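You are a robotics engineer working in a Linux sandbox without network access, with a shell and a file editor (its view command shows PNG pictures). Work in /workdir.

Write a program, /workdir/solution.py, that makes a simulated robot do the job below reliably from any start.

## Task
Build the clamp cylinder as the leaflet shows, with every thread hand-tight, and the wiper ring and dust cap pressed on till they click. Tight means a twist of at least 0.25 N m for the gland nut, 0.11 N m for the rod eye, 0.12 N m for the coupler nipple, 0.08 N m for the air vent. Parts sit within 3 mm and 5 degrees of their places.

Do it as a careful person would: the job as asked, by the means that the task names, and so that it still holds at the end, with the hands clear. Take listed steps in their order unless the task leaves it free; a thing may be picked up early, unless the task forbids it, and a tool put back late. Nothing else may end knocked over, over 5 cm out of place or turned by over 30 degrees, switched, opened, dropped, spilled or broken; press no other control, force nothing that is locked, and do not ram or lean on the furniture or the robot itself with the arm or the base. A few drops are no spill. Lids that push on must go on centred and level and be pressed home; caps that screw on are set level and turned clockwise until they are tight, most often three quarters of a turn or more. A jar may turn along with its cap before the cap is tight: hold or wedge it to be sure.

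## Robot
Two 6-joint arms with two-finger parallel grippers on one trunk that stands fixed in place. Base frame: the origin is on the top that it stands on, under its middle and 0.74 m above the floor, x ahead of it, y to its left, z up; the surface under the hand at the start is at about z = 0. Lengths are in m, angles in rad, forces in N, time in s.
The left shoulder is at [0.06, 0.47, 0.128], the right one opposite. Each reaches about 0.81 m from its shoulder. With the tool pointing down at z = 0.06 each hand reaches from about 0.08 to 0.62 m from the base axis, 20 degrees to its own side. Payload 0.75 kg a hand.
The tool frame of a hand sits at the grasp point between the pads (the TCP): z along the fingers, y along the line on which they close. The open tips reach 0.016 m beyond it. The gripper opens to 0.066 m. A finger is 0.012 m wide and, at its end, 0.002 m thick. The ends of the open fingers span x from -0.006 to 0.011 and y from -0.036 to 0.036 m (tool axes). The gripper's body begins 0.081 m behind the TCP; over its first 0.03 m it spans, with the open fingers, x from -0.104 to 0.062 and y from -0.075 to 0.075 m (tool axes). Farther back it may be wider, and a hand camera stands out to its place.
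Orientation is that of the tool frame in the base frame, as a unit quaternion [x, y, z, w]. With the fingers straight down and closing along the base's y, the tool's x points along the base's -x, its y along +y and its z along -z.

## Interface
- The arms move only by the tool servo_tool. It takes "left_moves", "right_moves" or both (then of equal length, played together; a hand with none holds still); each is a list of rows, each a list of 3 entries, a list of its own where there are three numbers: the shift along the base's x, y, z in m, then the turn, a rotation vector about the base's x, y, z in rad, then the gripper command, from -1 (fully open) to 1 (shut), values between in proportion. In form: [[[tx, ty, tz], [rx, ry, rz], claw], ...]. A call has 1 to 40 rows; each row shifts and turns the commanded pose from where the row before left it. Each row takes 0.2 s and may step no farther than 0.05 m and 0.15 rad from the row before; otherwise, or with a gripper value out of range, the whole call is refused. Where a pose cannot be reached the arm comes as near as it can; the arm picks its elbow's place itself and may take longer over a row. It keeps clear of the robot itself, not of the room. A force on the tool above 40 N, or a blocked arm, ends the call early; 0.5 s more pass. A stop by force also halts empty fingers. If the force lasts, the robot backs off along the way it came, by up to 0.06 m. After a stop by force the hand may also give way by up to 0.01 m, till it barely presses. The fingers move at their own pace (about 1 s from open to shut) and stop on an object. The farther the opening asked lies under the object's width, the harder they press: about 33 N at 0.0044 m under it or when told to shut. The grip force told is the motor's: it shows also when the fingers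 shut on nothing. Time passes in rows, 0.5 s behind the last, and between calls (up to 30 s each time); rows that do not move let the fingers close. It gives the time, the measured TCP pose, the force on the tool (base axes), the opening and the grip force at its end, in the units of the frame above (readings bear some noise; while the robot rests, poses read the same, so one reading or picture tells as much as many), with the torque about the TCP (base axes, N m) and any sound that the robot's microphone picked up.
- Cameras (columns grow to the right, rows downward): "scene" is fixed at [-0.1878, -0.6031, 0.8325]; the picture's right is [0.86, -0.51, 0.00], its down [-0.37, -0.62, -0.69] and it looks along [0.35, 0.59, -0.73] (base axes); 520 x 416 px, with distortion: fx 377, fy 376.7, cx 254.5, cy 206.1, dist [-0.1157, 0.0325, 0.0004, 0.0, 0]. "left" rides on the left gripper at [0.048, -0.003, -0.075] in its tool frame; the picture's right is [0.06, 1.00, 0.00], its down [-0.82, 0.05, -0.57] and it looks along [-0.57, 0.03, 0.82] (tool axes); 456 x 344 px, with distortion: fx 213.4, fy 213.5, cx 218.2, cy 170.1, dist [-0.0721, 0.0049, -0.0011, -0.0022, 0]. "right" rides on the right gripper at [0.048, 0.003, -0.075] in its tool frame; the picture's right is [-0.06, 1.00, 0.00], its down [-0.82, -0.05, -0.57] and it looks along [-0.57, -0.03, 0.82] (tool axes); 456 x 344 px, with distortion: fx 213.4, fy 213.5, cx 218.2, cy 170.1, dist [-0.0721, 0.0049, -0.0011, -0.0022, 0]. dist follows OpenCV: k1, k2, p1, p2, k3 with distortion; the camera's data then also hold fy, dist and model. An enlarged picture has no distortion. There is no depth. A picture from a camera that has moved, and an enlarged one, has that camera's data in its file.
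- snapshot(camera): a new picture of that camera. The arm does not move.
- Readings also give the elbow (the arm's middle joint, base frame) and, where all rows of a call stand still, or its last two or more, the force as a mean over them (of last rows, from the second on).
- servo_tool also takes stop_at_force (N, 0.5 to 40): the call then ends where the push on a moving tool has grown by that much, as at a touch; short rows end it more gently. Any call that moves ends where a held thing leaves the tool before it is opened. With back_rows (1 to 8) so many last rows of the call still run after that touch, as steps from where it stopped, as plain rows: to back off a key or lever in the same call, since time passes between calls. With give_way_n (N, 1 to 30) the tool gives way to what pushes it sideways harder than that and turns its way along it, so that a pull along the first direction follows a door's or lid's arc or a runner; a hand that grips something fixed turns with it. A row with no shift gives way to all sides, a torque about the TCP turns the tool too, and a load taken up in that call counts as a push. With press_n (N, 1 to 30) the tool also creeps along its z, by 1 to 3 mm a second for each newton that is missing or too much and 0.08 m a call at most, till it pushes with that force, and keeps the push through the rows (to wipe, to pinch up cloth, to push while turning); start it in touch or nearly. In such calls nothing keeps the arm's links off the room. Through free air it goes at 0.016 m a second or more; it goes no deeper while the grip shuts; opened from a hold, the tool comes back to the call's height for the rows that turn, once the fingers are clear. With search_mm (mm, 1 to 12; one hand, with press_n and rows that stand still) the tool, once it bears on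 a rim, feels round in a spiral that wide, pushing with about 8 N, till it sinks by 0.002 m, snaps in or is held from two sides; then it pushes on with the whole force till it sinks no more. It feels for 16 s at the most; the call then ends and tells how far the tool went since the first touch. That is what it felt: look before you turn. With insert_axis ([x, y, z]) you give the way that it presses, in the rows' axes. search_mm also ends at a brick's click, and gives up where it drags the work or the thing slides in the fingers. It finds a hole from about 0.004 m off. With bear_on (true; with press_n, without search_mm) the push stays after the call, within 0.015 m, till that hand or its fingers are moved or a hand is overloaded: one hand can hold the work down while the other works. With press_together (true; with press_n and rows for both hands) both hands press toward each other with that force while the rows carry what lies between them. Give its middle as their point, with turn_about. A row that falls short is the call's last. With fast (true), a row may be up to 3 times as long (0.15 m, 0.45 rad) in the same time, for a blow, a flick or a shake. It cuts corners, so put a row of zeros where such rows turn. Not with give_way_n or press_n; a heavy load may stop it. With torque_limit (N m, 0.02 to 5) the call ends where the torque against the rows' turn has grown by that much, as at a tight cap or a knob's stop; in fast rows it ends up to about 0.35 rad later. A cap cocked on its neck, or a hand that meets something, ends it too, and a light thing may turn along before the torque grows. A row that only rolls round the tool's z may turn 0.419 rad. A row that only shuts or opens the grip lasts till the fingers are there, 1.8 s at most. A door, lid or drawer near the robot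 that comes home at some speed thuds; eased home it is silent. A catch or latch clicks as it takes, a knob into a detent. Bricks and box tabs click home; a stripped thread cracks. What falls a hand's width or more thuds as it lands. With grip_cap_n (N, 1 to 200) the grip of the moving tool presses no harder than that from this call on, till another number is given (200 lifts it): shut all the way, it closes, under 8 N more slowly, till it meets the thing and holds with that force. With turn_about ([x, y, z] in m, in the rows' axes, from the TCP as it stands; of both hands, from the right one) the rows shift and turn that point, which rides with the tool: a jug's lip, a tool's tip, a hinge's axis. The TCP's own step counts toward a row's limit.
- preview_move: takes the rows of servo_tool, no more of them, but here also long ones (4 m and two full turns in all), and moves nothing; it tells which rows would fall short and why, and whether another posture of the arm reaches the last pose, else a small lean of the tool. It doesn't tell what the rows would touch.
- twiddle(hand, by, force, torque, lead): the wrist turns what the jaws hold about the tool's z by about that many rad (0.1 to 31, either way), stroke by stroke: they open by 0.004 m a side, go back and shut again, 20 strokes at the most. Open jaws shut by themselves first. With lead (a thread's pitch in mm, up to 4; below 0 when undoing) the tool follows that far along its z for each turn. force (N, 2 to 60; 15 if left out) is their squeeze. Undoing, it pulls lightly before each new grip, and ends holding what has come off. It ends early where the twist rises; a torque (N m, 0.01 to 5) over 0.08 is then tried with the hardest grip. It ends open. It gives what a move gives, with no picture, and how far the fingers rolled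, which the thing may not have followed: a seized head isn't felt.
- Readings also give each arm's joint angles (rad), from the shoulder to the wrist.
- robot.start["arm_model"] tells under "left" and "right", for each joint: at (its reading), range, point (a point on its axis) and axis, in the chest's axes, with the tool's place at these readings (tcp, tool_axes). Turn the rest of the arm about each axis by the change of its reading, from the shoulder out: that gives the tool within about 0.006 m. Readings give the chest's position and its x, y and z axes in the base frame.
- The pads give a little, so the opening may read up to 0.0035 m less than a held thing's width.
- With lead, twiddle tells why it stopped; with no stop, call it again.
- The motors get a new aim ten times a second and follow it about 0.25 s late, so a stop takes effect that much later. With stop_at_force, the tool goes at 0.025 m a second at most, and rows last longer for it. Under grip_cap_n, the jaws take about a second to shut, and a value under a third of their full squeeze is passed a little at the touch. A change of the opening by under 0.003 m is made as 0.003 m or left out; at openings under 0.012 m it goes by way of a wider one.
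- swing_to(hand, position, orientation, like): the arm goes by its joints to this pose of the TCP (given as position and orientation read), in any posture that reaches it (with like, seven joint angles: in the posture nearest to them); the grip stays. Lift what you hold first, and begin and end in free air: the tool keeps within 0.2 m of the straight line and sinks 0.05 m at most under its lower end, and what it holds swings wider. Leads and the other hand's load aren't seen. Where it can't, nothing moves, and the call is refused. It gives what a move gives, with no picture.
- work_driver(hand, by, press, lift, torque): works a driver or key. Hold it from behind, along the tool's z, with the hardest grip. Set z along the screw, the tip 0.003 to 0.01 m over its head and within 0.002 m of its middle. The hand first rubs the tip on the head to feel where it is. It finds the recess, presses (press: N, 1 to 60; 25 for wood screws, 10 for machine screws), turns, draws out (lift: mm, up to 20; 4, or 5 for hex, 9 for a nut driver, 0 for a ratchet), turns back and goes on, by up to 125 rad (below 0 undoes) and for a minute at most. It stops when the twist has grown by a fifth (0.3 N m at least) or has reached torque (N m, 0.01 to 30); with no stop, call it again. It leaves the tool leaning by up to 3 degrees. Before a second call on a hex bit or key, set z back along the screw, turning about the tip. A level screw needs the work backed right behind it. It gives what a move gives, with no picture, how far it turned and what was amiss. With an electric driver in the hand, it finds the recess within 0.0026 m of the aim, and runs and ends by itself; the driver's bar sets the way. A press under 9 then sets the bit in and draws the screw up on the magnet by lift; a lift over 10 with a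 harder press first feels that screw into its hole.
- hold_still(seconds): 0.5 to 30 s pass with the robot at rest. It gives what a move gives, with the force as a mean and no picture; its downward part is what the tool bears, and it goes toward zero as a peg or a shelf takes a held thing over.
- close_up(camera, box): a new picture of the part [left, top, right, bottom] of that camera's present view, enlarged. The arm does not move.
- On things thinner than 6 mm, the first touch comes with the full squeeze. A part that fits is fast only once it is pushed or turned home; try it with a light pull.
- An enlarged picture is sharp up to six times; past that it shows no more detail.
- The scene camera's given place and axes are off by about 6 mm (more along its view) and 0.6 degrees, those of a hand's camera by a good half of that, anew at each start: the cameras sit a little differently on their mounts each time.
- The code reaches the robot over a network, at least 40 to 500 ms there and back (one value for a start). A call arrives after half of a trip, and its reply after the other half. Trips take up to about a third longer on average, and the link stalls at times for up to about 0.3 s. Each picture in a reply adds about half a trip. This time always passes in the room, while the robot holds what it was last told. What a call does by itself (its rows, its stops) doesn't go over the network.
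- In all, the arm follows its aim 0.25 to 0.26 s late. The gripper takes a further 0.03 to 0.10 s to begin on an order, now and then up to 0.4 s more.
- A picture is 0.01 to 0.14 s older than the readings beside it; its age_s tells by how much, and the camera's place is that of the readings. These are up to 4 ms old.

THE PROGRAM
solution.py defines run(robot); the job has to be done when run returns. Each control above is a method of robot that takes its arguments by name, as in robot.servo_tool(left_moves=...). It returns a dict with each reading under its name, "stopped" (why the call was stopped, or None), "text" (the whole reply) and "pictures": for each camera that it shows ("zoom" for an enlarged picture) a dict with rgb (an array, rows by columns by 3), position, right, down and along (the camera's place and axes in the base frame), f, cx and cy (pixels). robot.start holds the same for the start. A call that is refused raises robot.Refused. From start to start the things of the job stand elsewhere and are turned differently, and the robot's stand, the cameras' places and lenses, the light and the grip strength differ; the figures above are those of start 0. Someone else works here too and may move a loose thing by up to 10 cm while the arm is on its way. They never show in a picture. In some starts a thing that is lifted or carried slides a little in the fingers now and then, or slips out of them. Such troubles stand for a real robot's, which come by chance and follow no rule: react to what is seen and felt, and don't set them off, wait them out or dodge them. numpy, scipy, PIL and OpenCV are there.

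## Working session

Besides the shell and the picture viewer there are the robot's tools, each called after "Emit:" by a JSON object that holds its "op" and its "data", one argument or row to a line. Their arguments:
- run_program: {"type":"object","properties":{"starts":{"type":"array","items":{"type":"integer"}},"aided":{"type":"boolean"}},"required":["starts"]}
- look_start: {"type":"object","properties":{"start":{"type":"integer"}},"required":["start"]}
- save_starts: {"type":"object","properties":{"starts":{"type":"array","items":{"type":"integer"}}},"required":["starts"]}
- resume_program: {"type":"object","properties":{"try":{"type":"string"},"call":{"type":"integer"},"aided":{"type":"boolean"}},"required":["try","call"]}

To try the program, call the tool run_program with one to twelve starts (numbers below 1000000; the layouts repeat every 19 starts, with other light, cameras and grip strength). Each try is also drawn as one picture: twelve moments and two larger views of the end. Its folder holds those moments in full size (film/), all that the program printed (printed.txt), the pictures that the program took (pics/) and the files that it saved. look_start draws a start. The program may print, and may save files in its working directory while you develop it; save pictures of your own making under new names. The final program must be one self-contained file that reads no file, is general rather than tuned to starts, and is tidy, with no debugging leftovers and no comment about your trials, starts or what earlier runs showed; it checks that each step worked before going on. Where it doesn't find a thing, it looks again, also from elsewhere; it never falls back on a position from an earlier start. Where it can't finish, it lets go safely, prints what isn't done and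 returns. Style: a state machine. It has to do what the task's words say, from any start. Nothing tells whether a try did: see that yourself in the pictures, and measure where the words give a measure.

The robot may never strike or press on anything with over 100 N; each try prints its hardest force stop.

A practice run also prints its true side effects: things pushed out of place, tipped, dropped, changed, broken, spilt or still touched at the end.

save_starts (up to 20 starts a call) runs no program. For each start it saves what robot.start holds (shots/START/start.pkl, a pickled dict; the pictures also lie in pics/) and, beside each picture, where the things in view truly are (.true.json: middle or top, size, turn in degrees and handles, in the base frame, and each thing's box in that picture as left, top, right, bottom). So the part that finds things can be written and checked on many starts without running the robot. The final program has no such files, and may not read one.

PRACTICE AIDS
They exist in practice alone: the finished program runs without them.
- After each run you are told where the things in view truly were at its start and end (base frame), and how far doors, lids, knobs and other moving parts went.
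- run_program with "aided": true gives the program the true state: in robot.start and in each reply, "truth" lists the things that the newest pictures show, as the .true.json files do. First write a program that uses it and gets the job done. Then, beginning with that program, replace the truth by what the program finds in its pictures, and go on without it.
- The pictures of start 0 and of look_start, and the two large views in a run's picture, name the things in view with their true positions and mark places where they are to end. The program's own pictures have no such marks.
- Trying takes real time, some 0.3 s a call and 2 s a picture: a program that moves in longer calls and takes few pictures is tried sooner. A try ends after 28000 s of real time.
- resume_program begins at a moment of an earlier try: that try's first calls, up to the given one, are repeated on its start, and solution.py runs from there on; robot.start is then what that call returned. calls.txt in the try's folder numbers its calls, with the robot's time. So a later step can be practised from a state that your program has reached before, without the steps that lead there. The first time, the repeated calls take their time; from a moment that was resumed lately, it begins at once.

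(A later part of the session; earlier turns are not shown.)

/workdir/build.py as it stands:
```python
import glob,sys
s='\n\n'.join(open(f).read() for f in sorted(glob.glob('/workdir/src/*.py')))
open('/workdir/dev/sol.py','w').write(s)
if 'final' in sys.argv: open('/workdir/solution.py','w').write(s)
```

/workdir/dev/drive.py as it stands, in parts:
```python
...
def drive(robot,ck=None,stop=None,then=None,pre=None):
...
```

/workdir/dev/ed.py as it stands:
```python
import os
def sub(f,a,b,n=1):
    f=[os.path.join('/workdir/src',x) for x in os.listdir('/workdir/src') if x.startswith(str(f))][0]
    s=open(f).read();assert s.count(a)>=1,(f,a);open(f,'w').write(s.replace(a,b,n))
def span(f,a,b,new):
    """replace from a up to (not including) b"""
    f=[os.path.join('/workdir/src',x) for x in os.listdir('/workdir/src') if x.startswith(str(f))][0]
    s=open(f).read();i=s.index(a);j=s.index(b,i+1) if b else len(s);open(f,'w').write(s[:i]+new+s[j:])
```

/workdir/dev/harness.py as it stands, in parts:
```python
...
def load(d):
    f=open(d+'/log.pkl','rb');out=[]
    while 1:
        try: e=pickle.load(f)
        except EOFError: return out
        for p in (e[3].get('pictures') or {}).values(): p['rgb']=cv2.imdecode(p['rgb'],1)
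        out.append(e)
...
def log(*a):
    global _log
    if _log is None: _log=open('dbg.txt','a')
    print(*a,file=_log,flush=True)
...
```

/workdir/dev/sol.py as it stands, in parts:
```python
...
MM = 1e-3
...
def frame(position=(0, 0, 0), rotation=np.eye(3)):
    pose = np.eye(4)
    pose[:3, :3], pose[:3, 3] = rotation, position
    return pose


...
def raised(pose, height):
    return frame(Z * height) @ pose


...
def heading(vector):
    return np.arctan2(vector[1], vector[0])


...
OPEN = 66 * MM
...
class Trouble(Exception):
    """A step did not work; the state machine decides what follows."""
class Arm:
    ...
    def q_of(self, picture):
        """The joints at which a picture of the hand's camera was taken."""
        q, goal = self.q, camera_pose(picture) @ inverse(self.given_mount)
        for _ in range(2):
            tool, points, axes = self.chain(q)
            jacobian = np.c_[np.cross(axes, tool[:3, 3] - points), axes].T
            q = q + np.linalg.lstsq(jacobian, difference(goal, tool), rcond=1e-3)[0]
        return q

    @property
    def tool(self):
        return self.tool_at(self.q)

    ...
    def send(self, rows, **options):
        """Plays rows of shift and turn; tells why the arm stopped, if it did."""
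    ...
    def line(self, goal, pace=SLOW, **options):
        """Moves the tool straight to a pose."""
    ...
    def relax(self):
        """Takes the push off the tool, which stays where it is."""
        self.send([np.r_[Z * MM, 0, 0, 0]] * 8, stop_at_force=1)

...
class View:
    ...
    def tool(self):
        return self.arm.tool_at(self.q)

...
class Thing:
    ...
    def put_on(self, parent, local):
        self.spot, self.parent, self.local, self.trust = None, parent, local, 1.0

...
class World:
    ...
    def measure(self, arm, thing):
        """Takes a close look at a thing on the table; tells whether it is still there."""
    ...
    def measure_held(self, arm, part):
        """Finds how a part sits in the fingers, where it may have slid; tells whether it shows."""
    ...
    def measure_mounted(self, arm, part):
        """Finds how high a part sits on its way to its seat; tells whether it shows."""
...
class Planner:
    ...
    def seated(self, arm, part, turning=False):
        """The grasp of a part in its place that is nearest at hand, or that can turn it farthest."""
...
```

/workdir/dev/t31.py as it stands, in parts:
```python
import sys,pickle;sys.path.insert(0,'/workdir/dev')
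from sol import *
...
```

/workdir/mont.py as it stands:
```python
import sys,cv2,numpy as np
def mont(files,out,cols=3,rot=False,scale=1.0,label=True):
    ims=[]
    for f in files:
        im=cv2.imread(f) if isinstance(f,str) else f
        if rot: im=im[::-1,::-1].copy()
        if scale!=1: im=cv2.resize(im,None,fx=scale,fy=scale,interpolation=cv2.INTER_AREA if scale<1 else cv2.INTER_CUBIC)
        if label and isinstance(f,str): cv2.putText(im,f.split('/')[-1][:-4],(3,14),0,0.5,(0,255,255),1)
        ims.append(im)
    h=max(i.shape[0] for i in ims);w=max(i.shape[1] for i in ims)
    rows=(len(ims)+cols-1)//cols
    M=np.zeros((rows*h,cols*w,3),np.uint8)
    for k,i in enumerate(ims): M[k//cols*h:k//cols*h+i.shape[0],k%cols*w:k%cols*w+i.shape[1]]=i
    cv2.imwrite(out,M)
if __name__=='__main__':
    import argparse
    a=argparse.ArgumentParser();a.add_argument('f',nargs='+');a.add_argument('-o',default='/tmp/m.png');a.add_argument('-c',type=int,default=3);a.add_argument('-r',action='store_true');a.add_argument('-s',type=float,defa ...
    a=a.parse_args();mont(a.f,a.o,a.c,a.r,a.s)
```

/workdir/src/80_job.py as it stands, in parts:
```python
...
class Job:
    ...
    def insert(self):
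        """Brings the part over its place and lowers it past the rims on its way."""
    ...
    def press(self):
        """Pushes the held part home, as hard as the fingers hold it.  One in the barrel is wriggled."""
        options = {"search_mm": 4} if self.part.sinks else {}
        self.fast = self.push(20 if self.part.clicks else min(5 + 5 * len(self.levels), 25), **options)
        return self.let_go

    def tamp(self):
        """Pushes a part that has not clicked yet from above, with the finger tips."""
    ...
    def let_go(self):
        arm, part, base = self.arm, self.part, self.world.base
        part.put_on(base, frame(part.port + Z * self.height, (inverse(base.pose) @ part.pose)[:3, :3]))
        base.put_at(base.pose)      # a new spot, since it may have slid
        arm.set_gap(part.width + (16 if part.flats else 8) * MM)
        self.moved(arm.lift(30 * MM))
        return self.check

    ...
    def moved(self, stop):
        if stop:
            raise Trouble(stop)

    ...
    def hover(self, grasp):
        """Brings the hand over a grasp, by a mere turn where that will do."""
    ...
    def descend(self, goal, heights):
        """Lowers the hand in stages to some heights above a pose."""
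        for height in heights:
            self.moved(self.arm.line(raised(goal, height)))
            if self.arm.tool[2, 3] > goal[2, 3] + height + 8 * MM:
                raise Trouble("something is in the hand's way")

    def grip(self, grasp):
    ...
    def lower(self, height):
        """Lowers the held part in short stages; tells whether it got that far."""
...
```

```bash
cd /workdir/runs; n=$(grep -n "== insert dust cap" 046_start2/dbg.txt | head -1 | cut -d: -f1); tail -n +$n 046_start2/dbg.txt | head -62 | cut -c1-170; python3 ../mont.py $(ls 046_start2/v_*cap* | tail -12 | head -5) $(ls 046_start3/v_*mounted_dust*) $(ls 046_start9/v_*mounted_dust*) -c 4 -s 0.8 -o /tmp/a.png
```

```text
== insert dust cap call 302 t556 [ 198.2 -231.3   36.1] tilt 0.3
   303 t560 servo r 10  [ 106.  -101.2  126.4] F 1 1 2 Tz 0.1 roll 0.045 gap 22.0 34   
   304 HELD dust cap True e [0.79] n [176] [ 2.4  0.  24.1] axis [    4.4     2.5 -1000. ] change [-0.   0.   0.  -1.4  0.1 -0.1]
   zoom 305 cylinder body q1.09 e0.76 n255 [123.1 -52.2  56.8] [ 0.1  0.2  0.3  2.   2.  -0.2]
   306 t562 servo r 4  [ 105.3 -103.   113.4] F 1 0 4 Tz 0.03 roll 0.049 gap 22.0 33   
     lower to 88.0 True [-0.5  0.5 88.5]
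   307 t563 servo r 1  [ 104.1 -103.4  112.2] F 1 0 2 Tz 0.08 roll 0.051 gap 22.0 33   
     settled True [ 0.5  0.4  0.5  1.2 -2.   1.7] -> [-0.7 -0.1 -0.7  0.5 -1.9  2.7] in 1
   308 t564 servo r 3  [ 104.4 -102.7  103.9] F 1 -1 4 Tz 0.03 roll 0.054 gap 22.0 33   
     lower to 79.0 True [-0.4 -0.5 79.2]
   309 t565 servo r 3  [ 104.2 -103.1   93.8] F -0 2 2 Tz -0.05 roll 0.051 gap 22.0 32   
     lower to 70.0 True [ 0.1 -0.7 69. ]
== fasten dust cap call 309 t565 [ 107.1 -112.7   69. ] tilt 0.2
== press dust cap call 309 t565 [ 107.1 -112.7   69. ] tilt 0.2
   310 t567 servo r 6 {'press_n': 10} [ 104.5 -103.1   90.8] F -0 -2 11 Tz -0.07 roll 0.051 gap 22.0 33   
   311 t569 servo r 6 {'press_n': 15} [ 104.6 -103.1   90.8] F -0 -4 18 Tz -0.04 roll 0.051 gap 22.0 33   
   312 t571 servo r 6 {'press_n': 20} [ 104.7 -103.    90.5] F -1 -5 22 Tz -0.03 roll 0.051 gap 22.0 33   
   313 t572 servo r 8 {'stop_at_force': 1} [ 104.7 -103.2   90.9] F 0 -1 4 Tz -0.02 roll 0.051 gap 22.0 33 stopped in row 4 (right hand): the force on the tool changed by
== let_go dust cap call 313 t572 [ 107.6 -112.5   66. ] tilt 0.5
   314 t574 servo r 2  [ 104.5 -103.1   90.9] F 0 0 1 Tz -0.03 roll 0.051 gap 31.0 0  heard: snap 
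   315 t576 servo r 6  [ 104.2 -104.2  115.5] F -0 -0 -2 Tz 0.01 roll 0.051 gap 31.0 0   
== check dust cap call 315 t576 [ 107.8 -112.8   66. ] tilt 0.5
   zoom 316 cylinder body q1.08 e0.75 n311 [123.2 -52.3  57. ] [ 0.2 -0.1  0.5  2.4  1.7 -0.1]
   317 MOUNTED dust cap True e [0.83] n [176] [74.  -0.3 66.3] axis [   3.1    0.2 1000. ] change [ 0.  -0.3  0.3  1.6 -4.6  0. ]
== tamp dust cap call 317 t576 [ 107.7 -112.7   66.3] tilt 0.2
   318 t578 servo r 2  [ 104.8 -103.7  115.9] F 1 1 -2 Tz 0.0 roll 0.051 gap 11.9 0   
   319 t578 servo r 1  [ 104.8 -103.1  112.2] F 1 4 1 Tz -0.1 roll 0.024 gap 11.9 0   
   320 t579 servo r 1  [ 104.3 -103.5  110.3] F 0 0 2 Tz -0.04 roll 0.014 gap 11.9 0   
     settled True [ 0.3  0.2  3.4  4.6  1.8 -8. ] -> [-0.3 -0.3  1.6  3.8  0.8  4.3] in 1
   321 t581 servo r 6 {'press_n': 10} [ 104.2 -103.1  105.6] F -0 -3 13 Tz 0.02 roll 0.014 gap 11.9 0   
   322 t583 servo r 6 {'press_n': 15} [ 104.2 -103.   105.6] F 0 -3 16 Tz -0.01 roll 0.014 gap 11.9 0   
   323 t585 servo r 6 {'press_n': 20} [ 104.2 -103.   105.6] F 0 -5 22 Tz 0.0 roll 0.014 gap 11.9 0   
   324 t587 servo r 6 {'press_n': 25} [ 104.2 -102.9  105.6] F -0 -6 28 Tz 0.0 roll 0.014 gap 11.9 0   
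   325 t589 servo r 6 {'press_n': 30} [ 104.2 -102.8  105.6] F 0 -9 32 Tz -0.01 roll 0.014 gap 11.9 0   
   326 t590 servo r 8 {'stop_at_force': 1} [ 104.1 -103.   105.7] F -1 -1 2 Tz -0.05 roll 0.014 gap 11.9 0 stopped in row 3 (right hand): the force on the tool changed by
   327 t592 servo r 4  [ 104.2 -104.2  116.4] F 0 1 -4 Tz 0.0 roll 0.014 gap 11.9 0   
   328 t593 servo r 2  [ 104.1 -104.1  116.9] F 0 -1 -2 Tz -0.01 roll 0.014 gap 31.0 0   
== check dust cap call 328 t593 [ 107.7 -112.7   66.3] tilt 0.2
   zoom 329 cylinder body q1.07 e0.74 n312 [122.9 -52.3  56.9] [-0.4 -0.1  0.3  2.   2.4  0.1]
   330 MOUNTED dust cap True e [0.81] n [175] [74.  -0.2 66.3] axis [   2.9    0.3 1000. ] change [-0.1  0.   0.  -0.1 -0.2  0.1]
== tamp dust cap call 330 t593 [ 107.4 -112.7   66.3] tilt 0.2
   331 t595 servo r 2  [ 104.  -104.3  116.9] F -1 -1 -0 Tz -0.05 roll 0.014 gap 11.9 0   
   332 t596 servo r 1  [ 104.9 -102.3  114.4] F -0 0 1 Tz 0.1 roll 0.016 gap 11.9 0   
   333 t597 servo r 1  [ 105.1 -102.3  109. ] F -0 1 3 Tz 0.09 roll 0.021 gap 11.9 0   
   334 t598 servo r 1  [ 105.4 -103.2  108.3] F 0 0 2 Tz -0.06 roll 0.021 gap 11.9 0   
   335 t599 servo r 1  [ 105.2 -103.7  108.1] F 1 5 0 Tz -0.06 roll 0.021 gap 11.9 0   
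     settled True [ 0.6  1.   5.6 12.3 -0.7  1.4] -> [ 0.8 -0.4 -0.6 -2.9  0.9 -4.3] in 3
   336 t600 servo r 6 {'press_n': 10} [ 104.8 -103.8  105.6] F 0 -2 13 Tz -0.09 roll 0.021 gap 11.9 0   
   337 t602 servo r 6 {'press_n': 15} [ 104.8 -103.8  105.6] F -1 -4 17 Tz -0.08 roll 0.021 gap 11.9 0   
   338 t604 servo r 6 {'press_n': 20} [ 104.8 -103.7  105.6] F 0 -6 22 Tz -0.07 roll 0.021 gap 11.9 0   
   339 t606 servo r 6 {'press_n': 25} [ 104.8 -103.7  105.6] F -0 -8 27 Tz -0.06 roll 0.021 gap 11.9 1   
   340 t608 servo r 6 {'press_n': 30} [ 104.9 -103.6  105.7] F -1 -10 34 Tz -0.1 roll 0.021 gap 11.9 1   
   341 t609 servo r 8 {'stop_at_force': 1} [ 104.8 -103.8  105.8] F -0 -1 2 Tz 0.0 roll 0.021 gap 11.9 0 stopped in row 3 (right hand): the force on the tool changed by a
   342 t611 servo r 4  [ 104.8 -104.5  116.8] F 0 0 -3 Tz 0.02 roll 0.021 gap 11.9 0   
   343 t612 servo r 2  [ 104.4 -104.8  117.8] F -1 -2 -2 Tz -0.02 roll 0.021 gap 31.0 0   
== check dust cap call 343 t612 [ 107.4 -112.7   66.3] tilt 0.2
   zoom 344 cylinder body q1.07 e0.74 n314 [122.9 -52.   57.1] [0.  0.1 0.6 2.2 2.3 0.5]
   345 MOUNTED dust cap True e [0.8] n [175] [74.  -0.2 66.5] axis [   3.6    0.3 1000. ] change [ 0.1  0.   0.2 -0.   0.7  0.1]
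== tamp dust cap call 345 t612 [ 107.5 -112.4   66.5] tilt 0.2
   346 t614 servo r 2  [ 104.4 -105.2  117.8] F 0 -3 -1 Tz -0.01 roll 0.021 gap 11.9 0   
   347 t615 servo r 1  [ 105.  -101.5  113.3] F -0 -4 -0 Tz -0.1 roll 0.021 gap 11.9 0   
   348 t616 servo r 1  [ 104.8 -102.4  109.7] F -0 -2 1 Tz -0.04 roll 0.019 gap 11.9 0   
```

View /tmp/a.png

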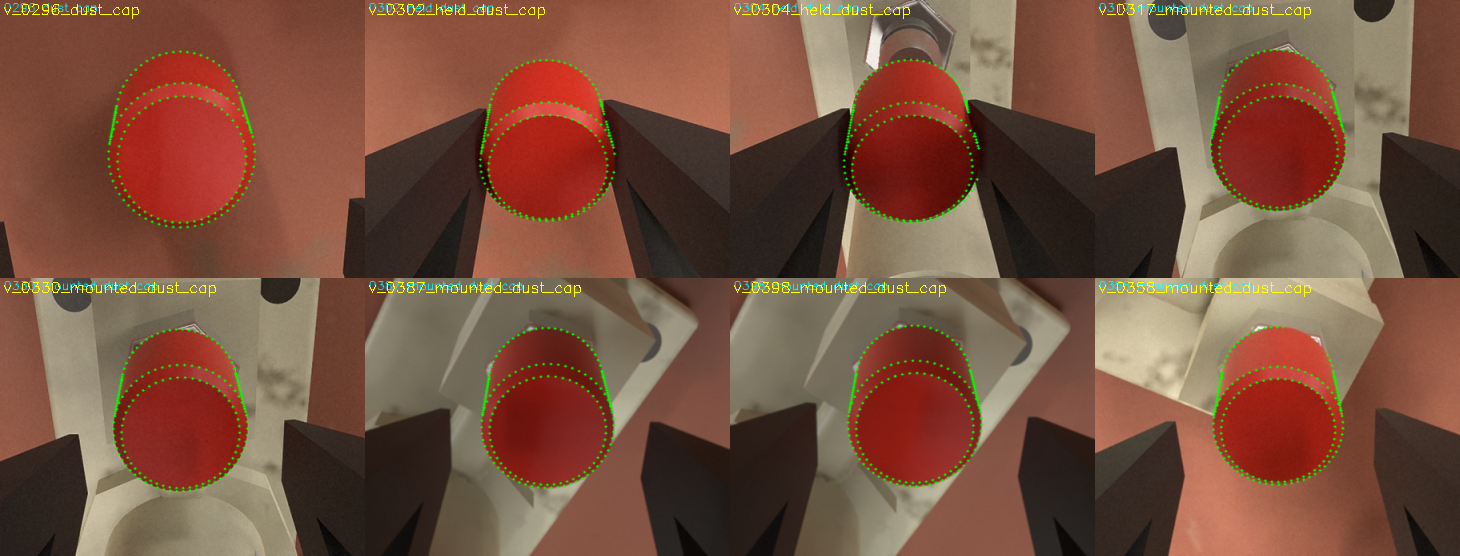

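```bash
cd /workdir; cat > solution.py <<'E'
import sys; sys.path.insert(0,'/workdir/dev')
from drive import *
def pre(j):
    w,a,p=j.world,j.arm,j.part
    p.put_on(w.base,frame(p.port+Z*.066))
    a.claw=1-2*.031/OPEN
    w.measure(a,w.base);w.measure_mounted(a,p)
    for rep in range(2):
        g=j.planner.seated(a,p);j.hover(g);j.grip(g)
        log('PULL')
        for i in range(14):
            a.send([np.r_[0,0,1.5*MM,0,0,0],np.zeros(6),np.zeros(6)])
            if j.height>.070: break
        w.measure_held(a,p)
        log('PUSH')
        j.yaw=heading(-a.tool[:3,0]);j.lower(.068);w.link.heard=''
        for f in(10,15,20): a.press(f)
        a.relax();j.let_go();w.measure(a,w.base);w.measure_mounted(a,p)
        j.levels=[];j.tries=0
        j.tamp();w.measure(a,w.base);w.measure_mounted(a,p)
    raise SystemExit
def run(robot):
    try: drive(robot,'046_start2/309',pre=pre)
    except SystemExit: pass
E
sed -n 312,320p runs/046_start2/calls.txt | cut -c1-150
```

```text
312 571.0 s servo_tool
313 572.4 s servo_tool
314 573.6 s servo_tool
315 575.5 s servo_tool
316 575.7 s close_up
317 576.4 s close_up
318 577.6 s servo_tool
319 578.5 s servo_tool
320 579.4 s servo_tool
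```

Emit:
{"op": "resume_program", "data": {
  "try": "046_start2",
  "call": 317
}}

```text
start 2: the program crashed; ended at 579 s after 3 calls; force stops 0; side effects: none; picture: runs/047_start2/film.png
truly, at the start (base frame, m): cylinder body middle [0.125, -0.046, 0.056], turned -103.0 degrees; piston rod middle [0.064, 0.305, 0.08], turned -123.0 degrees; stop tube middle [0.289, 0.328, 0.015], turned -139.0 degrees; return spring middle [0.208, 0.27, 0.027], turned -102.0 degrees; guide bush middle [0.316, 0.149, 0.011], turned 169.0 degrees; rod seal middle [0.219, 0.007, 0.004], turned 9.0 degrees; coupler nipple middle [0.318, -0.021, 0.011], turned -120.0 degrees; air vent middle [0.211, -0.285, 0.009], turned -71.0 degrees; dust cap middle [0.1, -0.336, 0.011], turned -80.0 degrees; gland nut middle [0.386, -0.252, 0.02], turned 179.0 degrees; wiper ring middle [0.255, -0.088, 0.006], turned -62.0 degrees; rod eye middle [0.021, -0.238, 0.011], turned 21.0 degrees; leaflet middle [0.507, 0.202, 0.133], turned -88.0 degrees; fitting holder middle [0.1, -0.225, 0.01], turned -90.0 degrees
truly, at the end (base frame, m): cylinder body middle [0.124, -0.051, 0.056], turned -103.0 degrees; piston rod middle [0.064, 0.305, 0.08], turned -123.0 degrees; stop tube middle [0.289, 0.328, 0.015], turned -139.0 degrees; return spring middle [0.208, 0.27, 0.027], turned -102.0 degrees; guide bush middle [0.316, 0.149, 0.011], turned 169.0 degrees; rod seal middle [0.219, 0.007, 0.004], turned 9.0 degrees; coupler nipple middle [0.109, -0.112, 0.063], turned -180.0 degrees; air vent middle [0.141, 0.019, 0.095], turned -179.0 degrees; dust cap middle [0.109, -0.112, 0.078], turned -75.0 degrees; gland nut middle [0.386, -0.252, 0.02], turned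 179.0 degrees; wiper ring middle [0.255, -0.088, 0.006], turned -62.0 degrees; rod eye middle [0.021, -0.238, 0.011], turned 21.0 degrees; fitting holder middle [0.1, -0.225, 0.01], turned -90.0 degrees; leaflet middle [0.507, 0.202, 0.133], turned -88.0 degrees
Traceback (most recent call last):
  File "solution.py", line 23, in run
    try: drive(robot,'046_start2/309',pre=pre)
         ~~~~~^^^^^^^^^^^^^^^^^^^^^^^^^^^^^^^^
  File "/workdir/dev/drive.py", line 76, in drive
    if pre: state=pre(job) or state
                  ~~~^^^^^
  File "solution.py", line 9, in pre
    g=j.planner.seated(a,p);j.hover(g);j.grip(g)
                                       ~~~~~~^^^
  File "/workdir/dev/sol.py", line 1928, in grip
    self.descend(grasp.tool, [height for height in (14 * MM, 5 * MM) if height < above])
    ~~~~~~~~~~~~^^^^^^^^^^^^^^^^^^^^^^^^^^^^^^^^^^^^^^^^^^^^^^^^^^^^^^^^^^^^^^^^^^^^^^^^
  File "/workdir/dev/sol.py", line 1923, in descend
    raise Trouble("something is in the hand's way")
sol.Trouble: something is in the hand's way
```

```bash
cd /workdir/runs; cut -c1-190 047_start2/dbg.txt; ls 047_start2 047_start2/film; tail -8 047_start2/calls.txt; python3 - <<'E'
import sys; sys.path.insert(0,'/workdir/dev')
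import harness
L=harness.load('047_start2');print(L[0][3]['text'][:1500])
E
grep -n -B12 -A3 "TROUBLE regrip" 046_start10/dbg.txt | cut -c1-170 | head -40
```

```text
   zoom 310 cylinder body q1.10 e0.76 n311 [122.9 -52.2  56.9] [-0.1 -0.   0.3  2.3  1.9  0. ]
   311 MOUNTED dust cap True e [0.83] n [175] [73.9 -0.3 66.2] axis [   3.5    0.5 1000. ] change [-0.1 -0.3  0.2 -0.5  3.5  0.1]
   312 t578 servo r 2  [105.1 -99.1 113.4] F 1 3 1 Tz -0.06 roll 0.038 gap 31.0 0   
047_start2:
calls.txt
dbg.txt
film
film.png
fits.pkl
log.pkl
pics
printed.txt
solution.py
v_0310_cylinder_body.png
v_0311_mounted_dust_cap.png

047_start2/film:
00_0s.png
01_29s.png
02_57s.png
03_84s.png
04_118s.png
05_163s.png
06_198s.png
07_256s.png
08_317s.png
09_397s.png
10_492s.png
11_579s.png
313 572.4 s servo_tool
314 573.6 s servo_tool
315 575.5 s servo_tool
316 575.7 s close_up
317 576.4 s close_up
318 576.6 s close_up
319 577.2 s close_up
320 578.5 s servo_tool
3.66 times; it has an f, cx and cy of its own
307-== fasten air vent call 220 t377 [212.8  78.4  82.3] tilt 0.5
308-== screw air vent call 220 t377 [212.8  78.4  82.3] tilt 0.5
309-   221 t380 servo l 8 {'torque_limit': 0.12} [207.8  65.9 110.2] F -2 2 -0 Tz 0.11 roll -1.159 gap 16.0 33   
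310-== let_go air vent call 221 t380 [212.3  78.8  82.2] tilt 0.7
311-   222 t381 servo l 2  [207.7  66.  110.2] F -0 0 -1 Tz 0.03 roll -1.166 gap 32.8 0   
312-   223 t383 servo l 6  [207.1  65.8 137.3] F 0 1 -4 Tz -0.05 roll -1.166 gap 32.8 0   
313-== check air vent call 223 t383 [213.1  78.3  82.2] tilt 0.7
314-   224 t384 servo l 3  [208.5  65.7 139.7] F 1 1 -2 Tz -0.04 roll -0.115 gap 32.8 0   
315-   zoom 225 cylinder body q0.97 e0.77 n287 [215.4   7.2  57.3] [ 0.2  0.3  0.7 -0.5  0.4  0.9]
316-   226 MOUNTED air vent True e [0.66] n [150] [-60.1   0.   82.2] axis [  -5.5   -5.2 1000. ] change [-0.1  0.   0.  10.8  4.6 -5.6]
317-== regrip air vent call 226 t384 [213.3  78.4  82.2] tilt 0.4
318-   227 t387 servo l 2  [210.3  62.  132.2] F -1 -1 2 Tz 0.08 roll -0.112 gap 32.8 0   
319:!! TROUBLE regrip something is in the hand's way
320-== recover air vent call 227 t387 [213.3  78.4  82.2] tilt 0.4
321-   228 t388 servo l 2  [210.8  62.5 131.5] F -0 -2 1 Tz -0.01 roll -0.112 gap 32.8 0   
322-   229 t390 servo l 6  [209.9  63.8 154.8] F -0 0 -4 Tz -0.03 roll -0.108 gap 32.8 0   
--
365-== fasten air vent call 256 t423 [212.9  78.6  81.6] tilt 0.6
366-== screw air vent call 256 t423 [212.9  78.6  81.6] tilt 0.6
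367-   257 t427 servo l 9 {'torque_limit': 0.12} [207.1  65.8 109.6] F -1 -0 7 Tz 0.07 roll -1.349 gap 16.0 33   
368-== let_go air vent call 257 t427 [212.5  78.8  81.5] tilt 0.2
369-   258 t428 servo l 2  [208.7  64.7 108.7] F 1 -4 2 Tz 0.05 roll -1.351 gap 32.8 0   
370-   259 t430 servo l 6  [206.6  67.7 130.2] F -0 0 -3 Tz 0.0 roll -1.351 gap 32.8 0   
371-== check air vent call 259 t430 [213.2  78.7  81.5] tilt 0.2
372-   260 t432 servo l 6  [206.7  67.9 135. ] F -1 2 -3 Tz -0.05 roll 0.73 gap 32.8 0   
373-   zoom 261 cylinder body q1.09 e0.82 n350 [215.1   7.6  57.4] [-0.1  0.3  0.8 -0.   0.4 -0.7]
374-   262 MOUNTED air vent True e [0.74] n [150] [-60.2   0.4  81. ] axis [  -3.    -8.2 1000. ] change [-0.2  0.4 -0.5  7.8  0.6  3.4]
375-== regrip air vent call 262 t432 [213.6  79.   81. ] tilt 0.5
376-   263 t435 servo l 2  [209.7  61.1 131.3] F 0 -2 2 Tz -0.08 roll 0.74 gap 32.8 0   
377:!! TROUBLE regrip something is in the hand's way
378-== recover air vent call 263 t435 [213.6  79.   81. ] tilt 0.5
379-   264 t436 servo l 2  [209.4  62.4 130.2] F -0 3 -1 Tz -0.01 roll 0.74 gap 32.8 0   
380-   265 t438 servo l 6  [208.8  63.3 154. ] F 0 0 -4 Tz -0.06 roll 0.742 gap 32.8 0   
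--
458-== fasten air vent call 316 t527 [213.   78.6  80.2] tilt 0.4
459-== screw air vent call 316 t527 [213.   78.6  80.2] tilt 0.4
460-   317 t533 servo l 18 {'torque_limit': 0.12} [208.6  67.  106.6] F -0 2 0 Tz 0.09 roll -1.22 gap 16.0 33   
461-== let_go air vent call 317 t533 [212.4  78.8  79.9] tilt 0.4
462-   318 t534 servo l 2  [208.6  67.1 106.6] F 0 1 0 Tz 0.03 roll -1.222 gap 32.8 0   
463-   319 t536 servo l 6  [207.6  68.8 128.2] F -0 -0 -3 Tz 0.03 roll -1.223 gap 32.8 0   
```

```bash
cd /workdir/dev; cat > /tmp/e6.py <<'E'
import sys; sys.path.insert(0,'/workdir/dev')
from ed import *
sub(80,'''            self.moved(self.arm.line(raised(goal, height)))
            if self.arm.tool[2, 3] > goal[2, 3] + height + 8 * MM:
                raise Trouble("something is in the hand's way")
''','''            for _ in range(2):
                self.moved(self.arm.line(raised(goal, height)))
                if self.arm.tool[2, 3] < goal[2, 3] + height + 8 * MM:
                    break
            else:
                raise Trouble("something is in the hand's way")
''')
E
python3 /tmp/e6.py; cd ..; python3 build.py
```

```text
(no output)
```

Emit:
{"op": "resume_program", "data": {
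  "try": "046_start2",
  "call": 317
}}

```text
start 2: the program ran to its end; ended at 683 s after 87 calls; force stops 0; side effects: none; picture: runs/048_start2/film.png
truly, at the start (base frame, m): cylinder body middle [0.125, -0.046, 0.056], turned -103.0 degrees; piston rod middle [0.064, 0.305, 0.08], turned -123.0 degrees; stop tube middle [0.289, 0.328, 0.015], turned -139.0 degrees; return spring middle [0.208, 0.27, 0.027], turned -102.0 degrees; guide bush middle [0.316, 0.149, 0.011], turned 169.0 degrees; rod seal middle [0.219, 0.007, 0.004], turned 9.0 degrees; coupler nipple middle [0.318, -0.021, 0.011], turned -120.0 degrees; air vent middle [0.211, -0.285, 0.009], turned -71.0 degrees; dust cap middle [0.1, -0.336, 0.011], turned -80.0 degrees; gland nut middle [0.386, -0.252, 0.02], turned 179.0 degrees; wiper ring middle [0.255, -0.088, 0.006], turned -62.0 degrees; rod eye middle [0.021, -0.238, 0.011], turned 21.0 degrees; leaflet middle [0.507, 0.202, 0.133], turned -88.0 degrees; fitting holder middle [0.1, -0.225, 0.01], turned -90.0 degrees
truly, at the end (base frame, m): cylinder body middle [0.128, -0.034, 0.056], turned -105.0 degrees; piston rod middle [0.064, 0.305, 0.08], turned -123.0 degrees; stop tube middle [0.289, 0.328, 0.015], turned -139.0 degrees; return spring middle [0.208, 0.27, 0.027], turned -102.0 degrees; guide bush middle [0.316, 0.149, 0.011], turned 169.0 degrees; coupler nipple middle [0.112, -0.094, 0.063], turned 179.0 degrees; air vent middle [0.146, 0.035, 0.095], turned 179.0 degrees; dust cap middle [0.112, -0.094, 0.078], turned -86.0 degrees; gland nut middle [0.386, -0.252, 0.02], turned 179.0 degrees; wiper ring middle [0.255, -0.088, 0.006], turned -62.0 degrees; rod eye middle [0.021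, -0.238, 0.011], turned 21.0 degrees; fitting holder middle [0.1, -0.225, 0.01], turned -90.0 degrees; leaflet middle [0.507, 0.202, 0.133], turned -88.0 degrees
```

```bash
cd /workdir/runs; grep -v -E "settled|zoom|^==" 048_start2/dbg.txt | sed 's/servo r//; s/Tz.*gap/gap/' | cut -c1-130
```

```text
   311 MOUNTED dust cap True e [0.82] n [176] [73.9 -0.2 66.2] axis [   3.2    0.5 1000. ] change [-0.1 -0.2  0.2 -0.5  3.2  0.1]
   312 t578  2  [105.8 -99.3 113.2] F 1 4 1 gap 31.0 0   
   313 t580  2  [ 104.4 -102.5  107.3] F 1 1 2 gap 31.0 0   
   314 t581  2  [ 104.  -104.9   94.9] F 1 -0 2 gap 31.0 0   
   315 t582  1  [ 104.3 -102.9   89.5] F 1 0 2 gap 31.0 0   
   316 t583  2 {'grip_cap_n': 200} [ 104.5 -102.8   89.2] F 0 0 3 gap 22.0 33   
PULL
   317 t584  3  [ 104.5 -102.9   89.3] F 1 -1 -0 gap 22.0 33   
   318 t585  3  [ 104.5 -102.9   89.3] F 0 1 -2 gap 22.0 33   
   319 t586  3  [ 104.5 -102.9   89.3] F 1 0 -5 gap 22.0 33   
   320 t588  3  [ 104.5 -102.9   89.3] F 0 0 -6 gap 22.0 33   
   321 t589  3  [ 104.2 -104.6   89. ] F 0 0 -13 gap 22.0 34   
   322 t590  3  [ 103.8 -106.4   89.2] F -0 -2 -14 gap 22.0 34   
   323 t592  3  [ 103.9 -107.2   89.6] F 0 -5 -14 gap 22.0 34   
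   324 t593  3  [ 103.9 -107.2   89.6] F -1 -4 -16 gap 22.0 33   
   325 t594  3  [ 103.7 -107.8   90.4] F -0 -4 -16 gap 22.0 33   
   326 t596  3  [ 103.5 -108.2   91. ] F 0 -5 -17 gap 22.0 33   
   327 t597  3  [ 103.7 -108.4   92.1] F -0 -3 -17 gap 22.0 33   
   328 t598  3  [ 103.5 -108.3   93.1] F -0 -3 -16 gap 22.0 33   
   329 HELD dust cap True e [0.81] n [173] [ 2.7  0.1 22.2] axis [  16.5   -4.2 -999.9] change [ -0.2   0.1  -0.2  -1.4 -11.4  -0.
PUSH
   330 t599  2  [ 104.6 -106.3   93. ] F 0 -9 -11 gap 22.0 33   
   331 t600  2  [ 104.6 -102.4   91.4] F -1 -9 -10 gap 22.0 33   
     lower to 68.0 True [-0.4 -0.2 68.6]
   332 t602  6 {'press_n': 10} [105.7 -95.2  88.7] F 0 -7 15 gap 22.0 33   
   333 t604  6 {'press_n': 15} [105.7 -95.1  88.7] F -2 -8 18 gap 22.0 33   
   334 t606  6 {'press_n': 20} [106.1 -93.8  87.2] F -1 -10 19 gap 21.6 33   
   335 t608  8 {'stop_at_force': 1} [106.1 -93.7  87.2] F -0 -2 2 gap 21.6 33 stopped in row 4 (right hand): the force on the tool
   336 t609  2  [106.1 -93.7  87.2] F 0 -4 0 gap 31.7 0   
   337 t611  6  [106.1 -93.7 111.9] F 0 -0 -4 gap 31.7 0   
   339 MOUNTED dust cap True e [0.82] n [175] [74.  -0.3 66.3] axis [   3.     0.5 1000. ] change [ -0.   -0.3   2.2   3.4 -44.8  
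   340 t613  2  [105.7 -93.9 112.7] F 0 -2 -3 gap 11.5 0   
   341 t614  1  [105.7 -94.1 113.7] F -1 -5 -2 gap 11.5 0   
   342 t614  1  [104.7 -94.4 110.7] F -1 -3 1 gap 11.5 0   
   343 t615  1  [105.8 -94.  108.5] F -0 4 1 gap 11.5 0   
   344 t616  1  [105.6 -95.  108.3] F 0 4 1 gap 11.5 0   
   345 t618  6 {'press_n': 10} [105.4 -95.6 105.5] F -1 -2 13 gap 11.5 0   
   346 t620  6 {'press_n': 15} [105.4 -95.6 105.5] F -1 -3 17 gap 11.5 0   
   347 t622  6 {'press_n': 20} [105.4 -95.6 105.5] F -1 -6 22 gap 11.5 1   
   348 t624  6 {'press_n': 25} [105.4 -95.5 105.6] F -1 -7 27 gap 11.9 0   
   349 t626  6 {'press_n': 30} [105.4 -95.5 105.6] F -2 -10 32 gap 11.9 0   
   350 t627  8 {'stop_at_force': 1} [105.4 -95.6 105.7] F -1 -1 4 gap 11.5 0 stopped in row 5 (right hand): the force on the tool 
   351 t629  4  [105.3 -96.6 116.7] F -0 -1 -4 gap 11.5 0   
   352 t630  2  [104.9 -95.6 117.5] F -0 2 -1 gap 30.6 0   
   354 MOUNTED dust cap True e [0.83] n [176] [74.  -0.2 66.3] axis [   3.1    0.5 1000. ] change [ 0.   0.  -0.  -0.   0.1  0.1]
   355 t632  2  [105.9 -94.8 109.2] F -1 1 2 gap 30.6 0   
   356 t633  2  [106.1 -95.5  95. ] F -0 1 3 gap 30.6 0   
   357 t634  1  [106.2 -96.5  90. ] F -0 -0 1 gap 30.6 0   
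   358 t635  2 {'grip_cap_n': 200} [105.4 -96.5  89.3] F 0 0 1 gap 22.0 33   
PULL
   359 t636  3  [105.4 -96.5  89.3] F -1 -1 -1 gap 22.0 33   
   360 t637  3  [105.4 -96.6  89.3] F -1 -1 -2 gap 22.0 33   
   361 t638  3  [105.4 -96.6  89.4] F -0 -0 -6 gap 22.0 33   
   362 t640  3  [105.4 -96.9  89.3] F -0 -1 -7 gap 21.6 33   
   363 t641  3  [105.3 -98.   89.3] F 0 -1 -13 gap 21.6 33   
   364 t642  3  [105.3 -98.1  89.3] F -0 1 -10 gap 21.6 33   
   365 t644  3  [105.4 -99.4  89.5] F 0 0 -14 gap 21.6 33   
   366 t645  3  [105.4 -99.9  89.5] F -1 1 -16 gap 21.6 33   
   367 t646  3  [ 105.3 -101.5   89.4] F 0 -2 -17 gap 21.6 33   
   368 t648  3  [ 105.2 -102.    89.4] F 0 -2 -17 gap 21.6 33   
   369 t649  3  [ 104.7 -102.7   90.4] F -1 -3 -16 gap 21.6 33   
   370 t650  3  [ 104.9 -102.5   90.9] F -0 -2 -16 gap 21.6 33   
   371 t651  3  [ 104.9 -102.9   91.6] F 1 -2 -18 gap 21.6 33   
   372 t653  3  [ 104.8 -103.    93. ] F -0 -2 -17 gap 21.6 33   
   373 HELD dust cap True e [0.77] n [162] [ 0.9  0.2 22.6] axis [  30.2   -6.1 -999.5] change [ -0.5   0.1   0.2  -3.9 -18.1  -1.
PUSH
   374 t654  2  [ 105.2 -100.6   93.6] F -2 -10 -13 gap 21.6 33   
   375 t655  2  [106.2 -95.4  93. ] F -2 -9 -11 gap 21.6 33   
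     lower to 68.0 False [-1.5  0.1 69.9]
   376 t657  6 {'press_n': 10} [107.4 -86.9  89.3] F -2 -9 13 gap 21.6 33   
   377 t659  6 {'press_n': 15} [107.4 -86.7  89.1] F -0 -8 17 gap 21.6 33   
   378 t661  6 {'press_n': 20} [107.8 -85.   87.3] F -2 -11 21 gap 21.2 33   
   379 t662  8 {'stop_at_force': 1} [107.7 -85.   87.3] F -1 -4 -3 gap 21.2 34 stopped in row 3 (right hand): the force on the too
   380 t663  2  [107.6 -85.4  87. ] F -1 -7 -0 gap 31.3 0   
   381 t665  6  [107.8 -85.3 113. ] F -0 -0 -4 gap 31.3 0   
   383 MOUNTED dust cap True e [0.83] n [175] [74.  -0.3 66.4] axis [   3.3    0.1 1000. ] change [ -0.   -0.3   2.5   5.6 -56.4  
   384 t667  2  [108.3 -85.7 113.8] F 1 2 -2 gap 11.5 0   
   385 t668  1  [106.6 -85.5 113.9] F -0 -3 -1 gap 11.5 0   
   386 t669  1  [108.  -85.4 109.1] F 0 -1 0 gap 11.5 0   
   387 t671  6 {'press_n': 10} [108.2 -84.5 105.5] F -2 -1 13 gap 11.5 0   
   388 t672  6 {'press_n': 15} [108.2 -84.4 105.5] F -1 -2 18 gap 11.5 0   
   389 t674  6 {'press_n': 20} [108.2 -84.3 105.5] F -1 -4 22 gap 11.5 0   
   390 t676  6 {'press_n': 25} [108.2 -84.3 105.5] F -2 -5 27 gap 11.5 0   
   391 t678  6 {'press_n': 30} [108.2 -84.1 105.5] F -2 -8 33 gap 11.5 0   
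   392 t680  8 {'stop_at_force': 1} [108.2 -84.3 105.7] F -0 -0 4 gap 11.5 0 stopped in row 6 (right hand): the force on the tool 
   393 t682  4  [108.  -85.7 115.8] F -1 -0 -4 gap 11.5 0   
   394 t682  2  [108.4 -86.  115.8] F -0 3 -2 gap 31.3 0   
   396 MOUNTED dust cap True e [0.82] n [175] [74.  -0.3 66.3] axis [   3.4    0.1 1000. ] change [-0.   0.  -0.   0.1  0.1  0.1]
```

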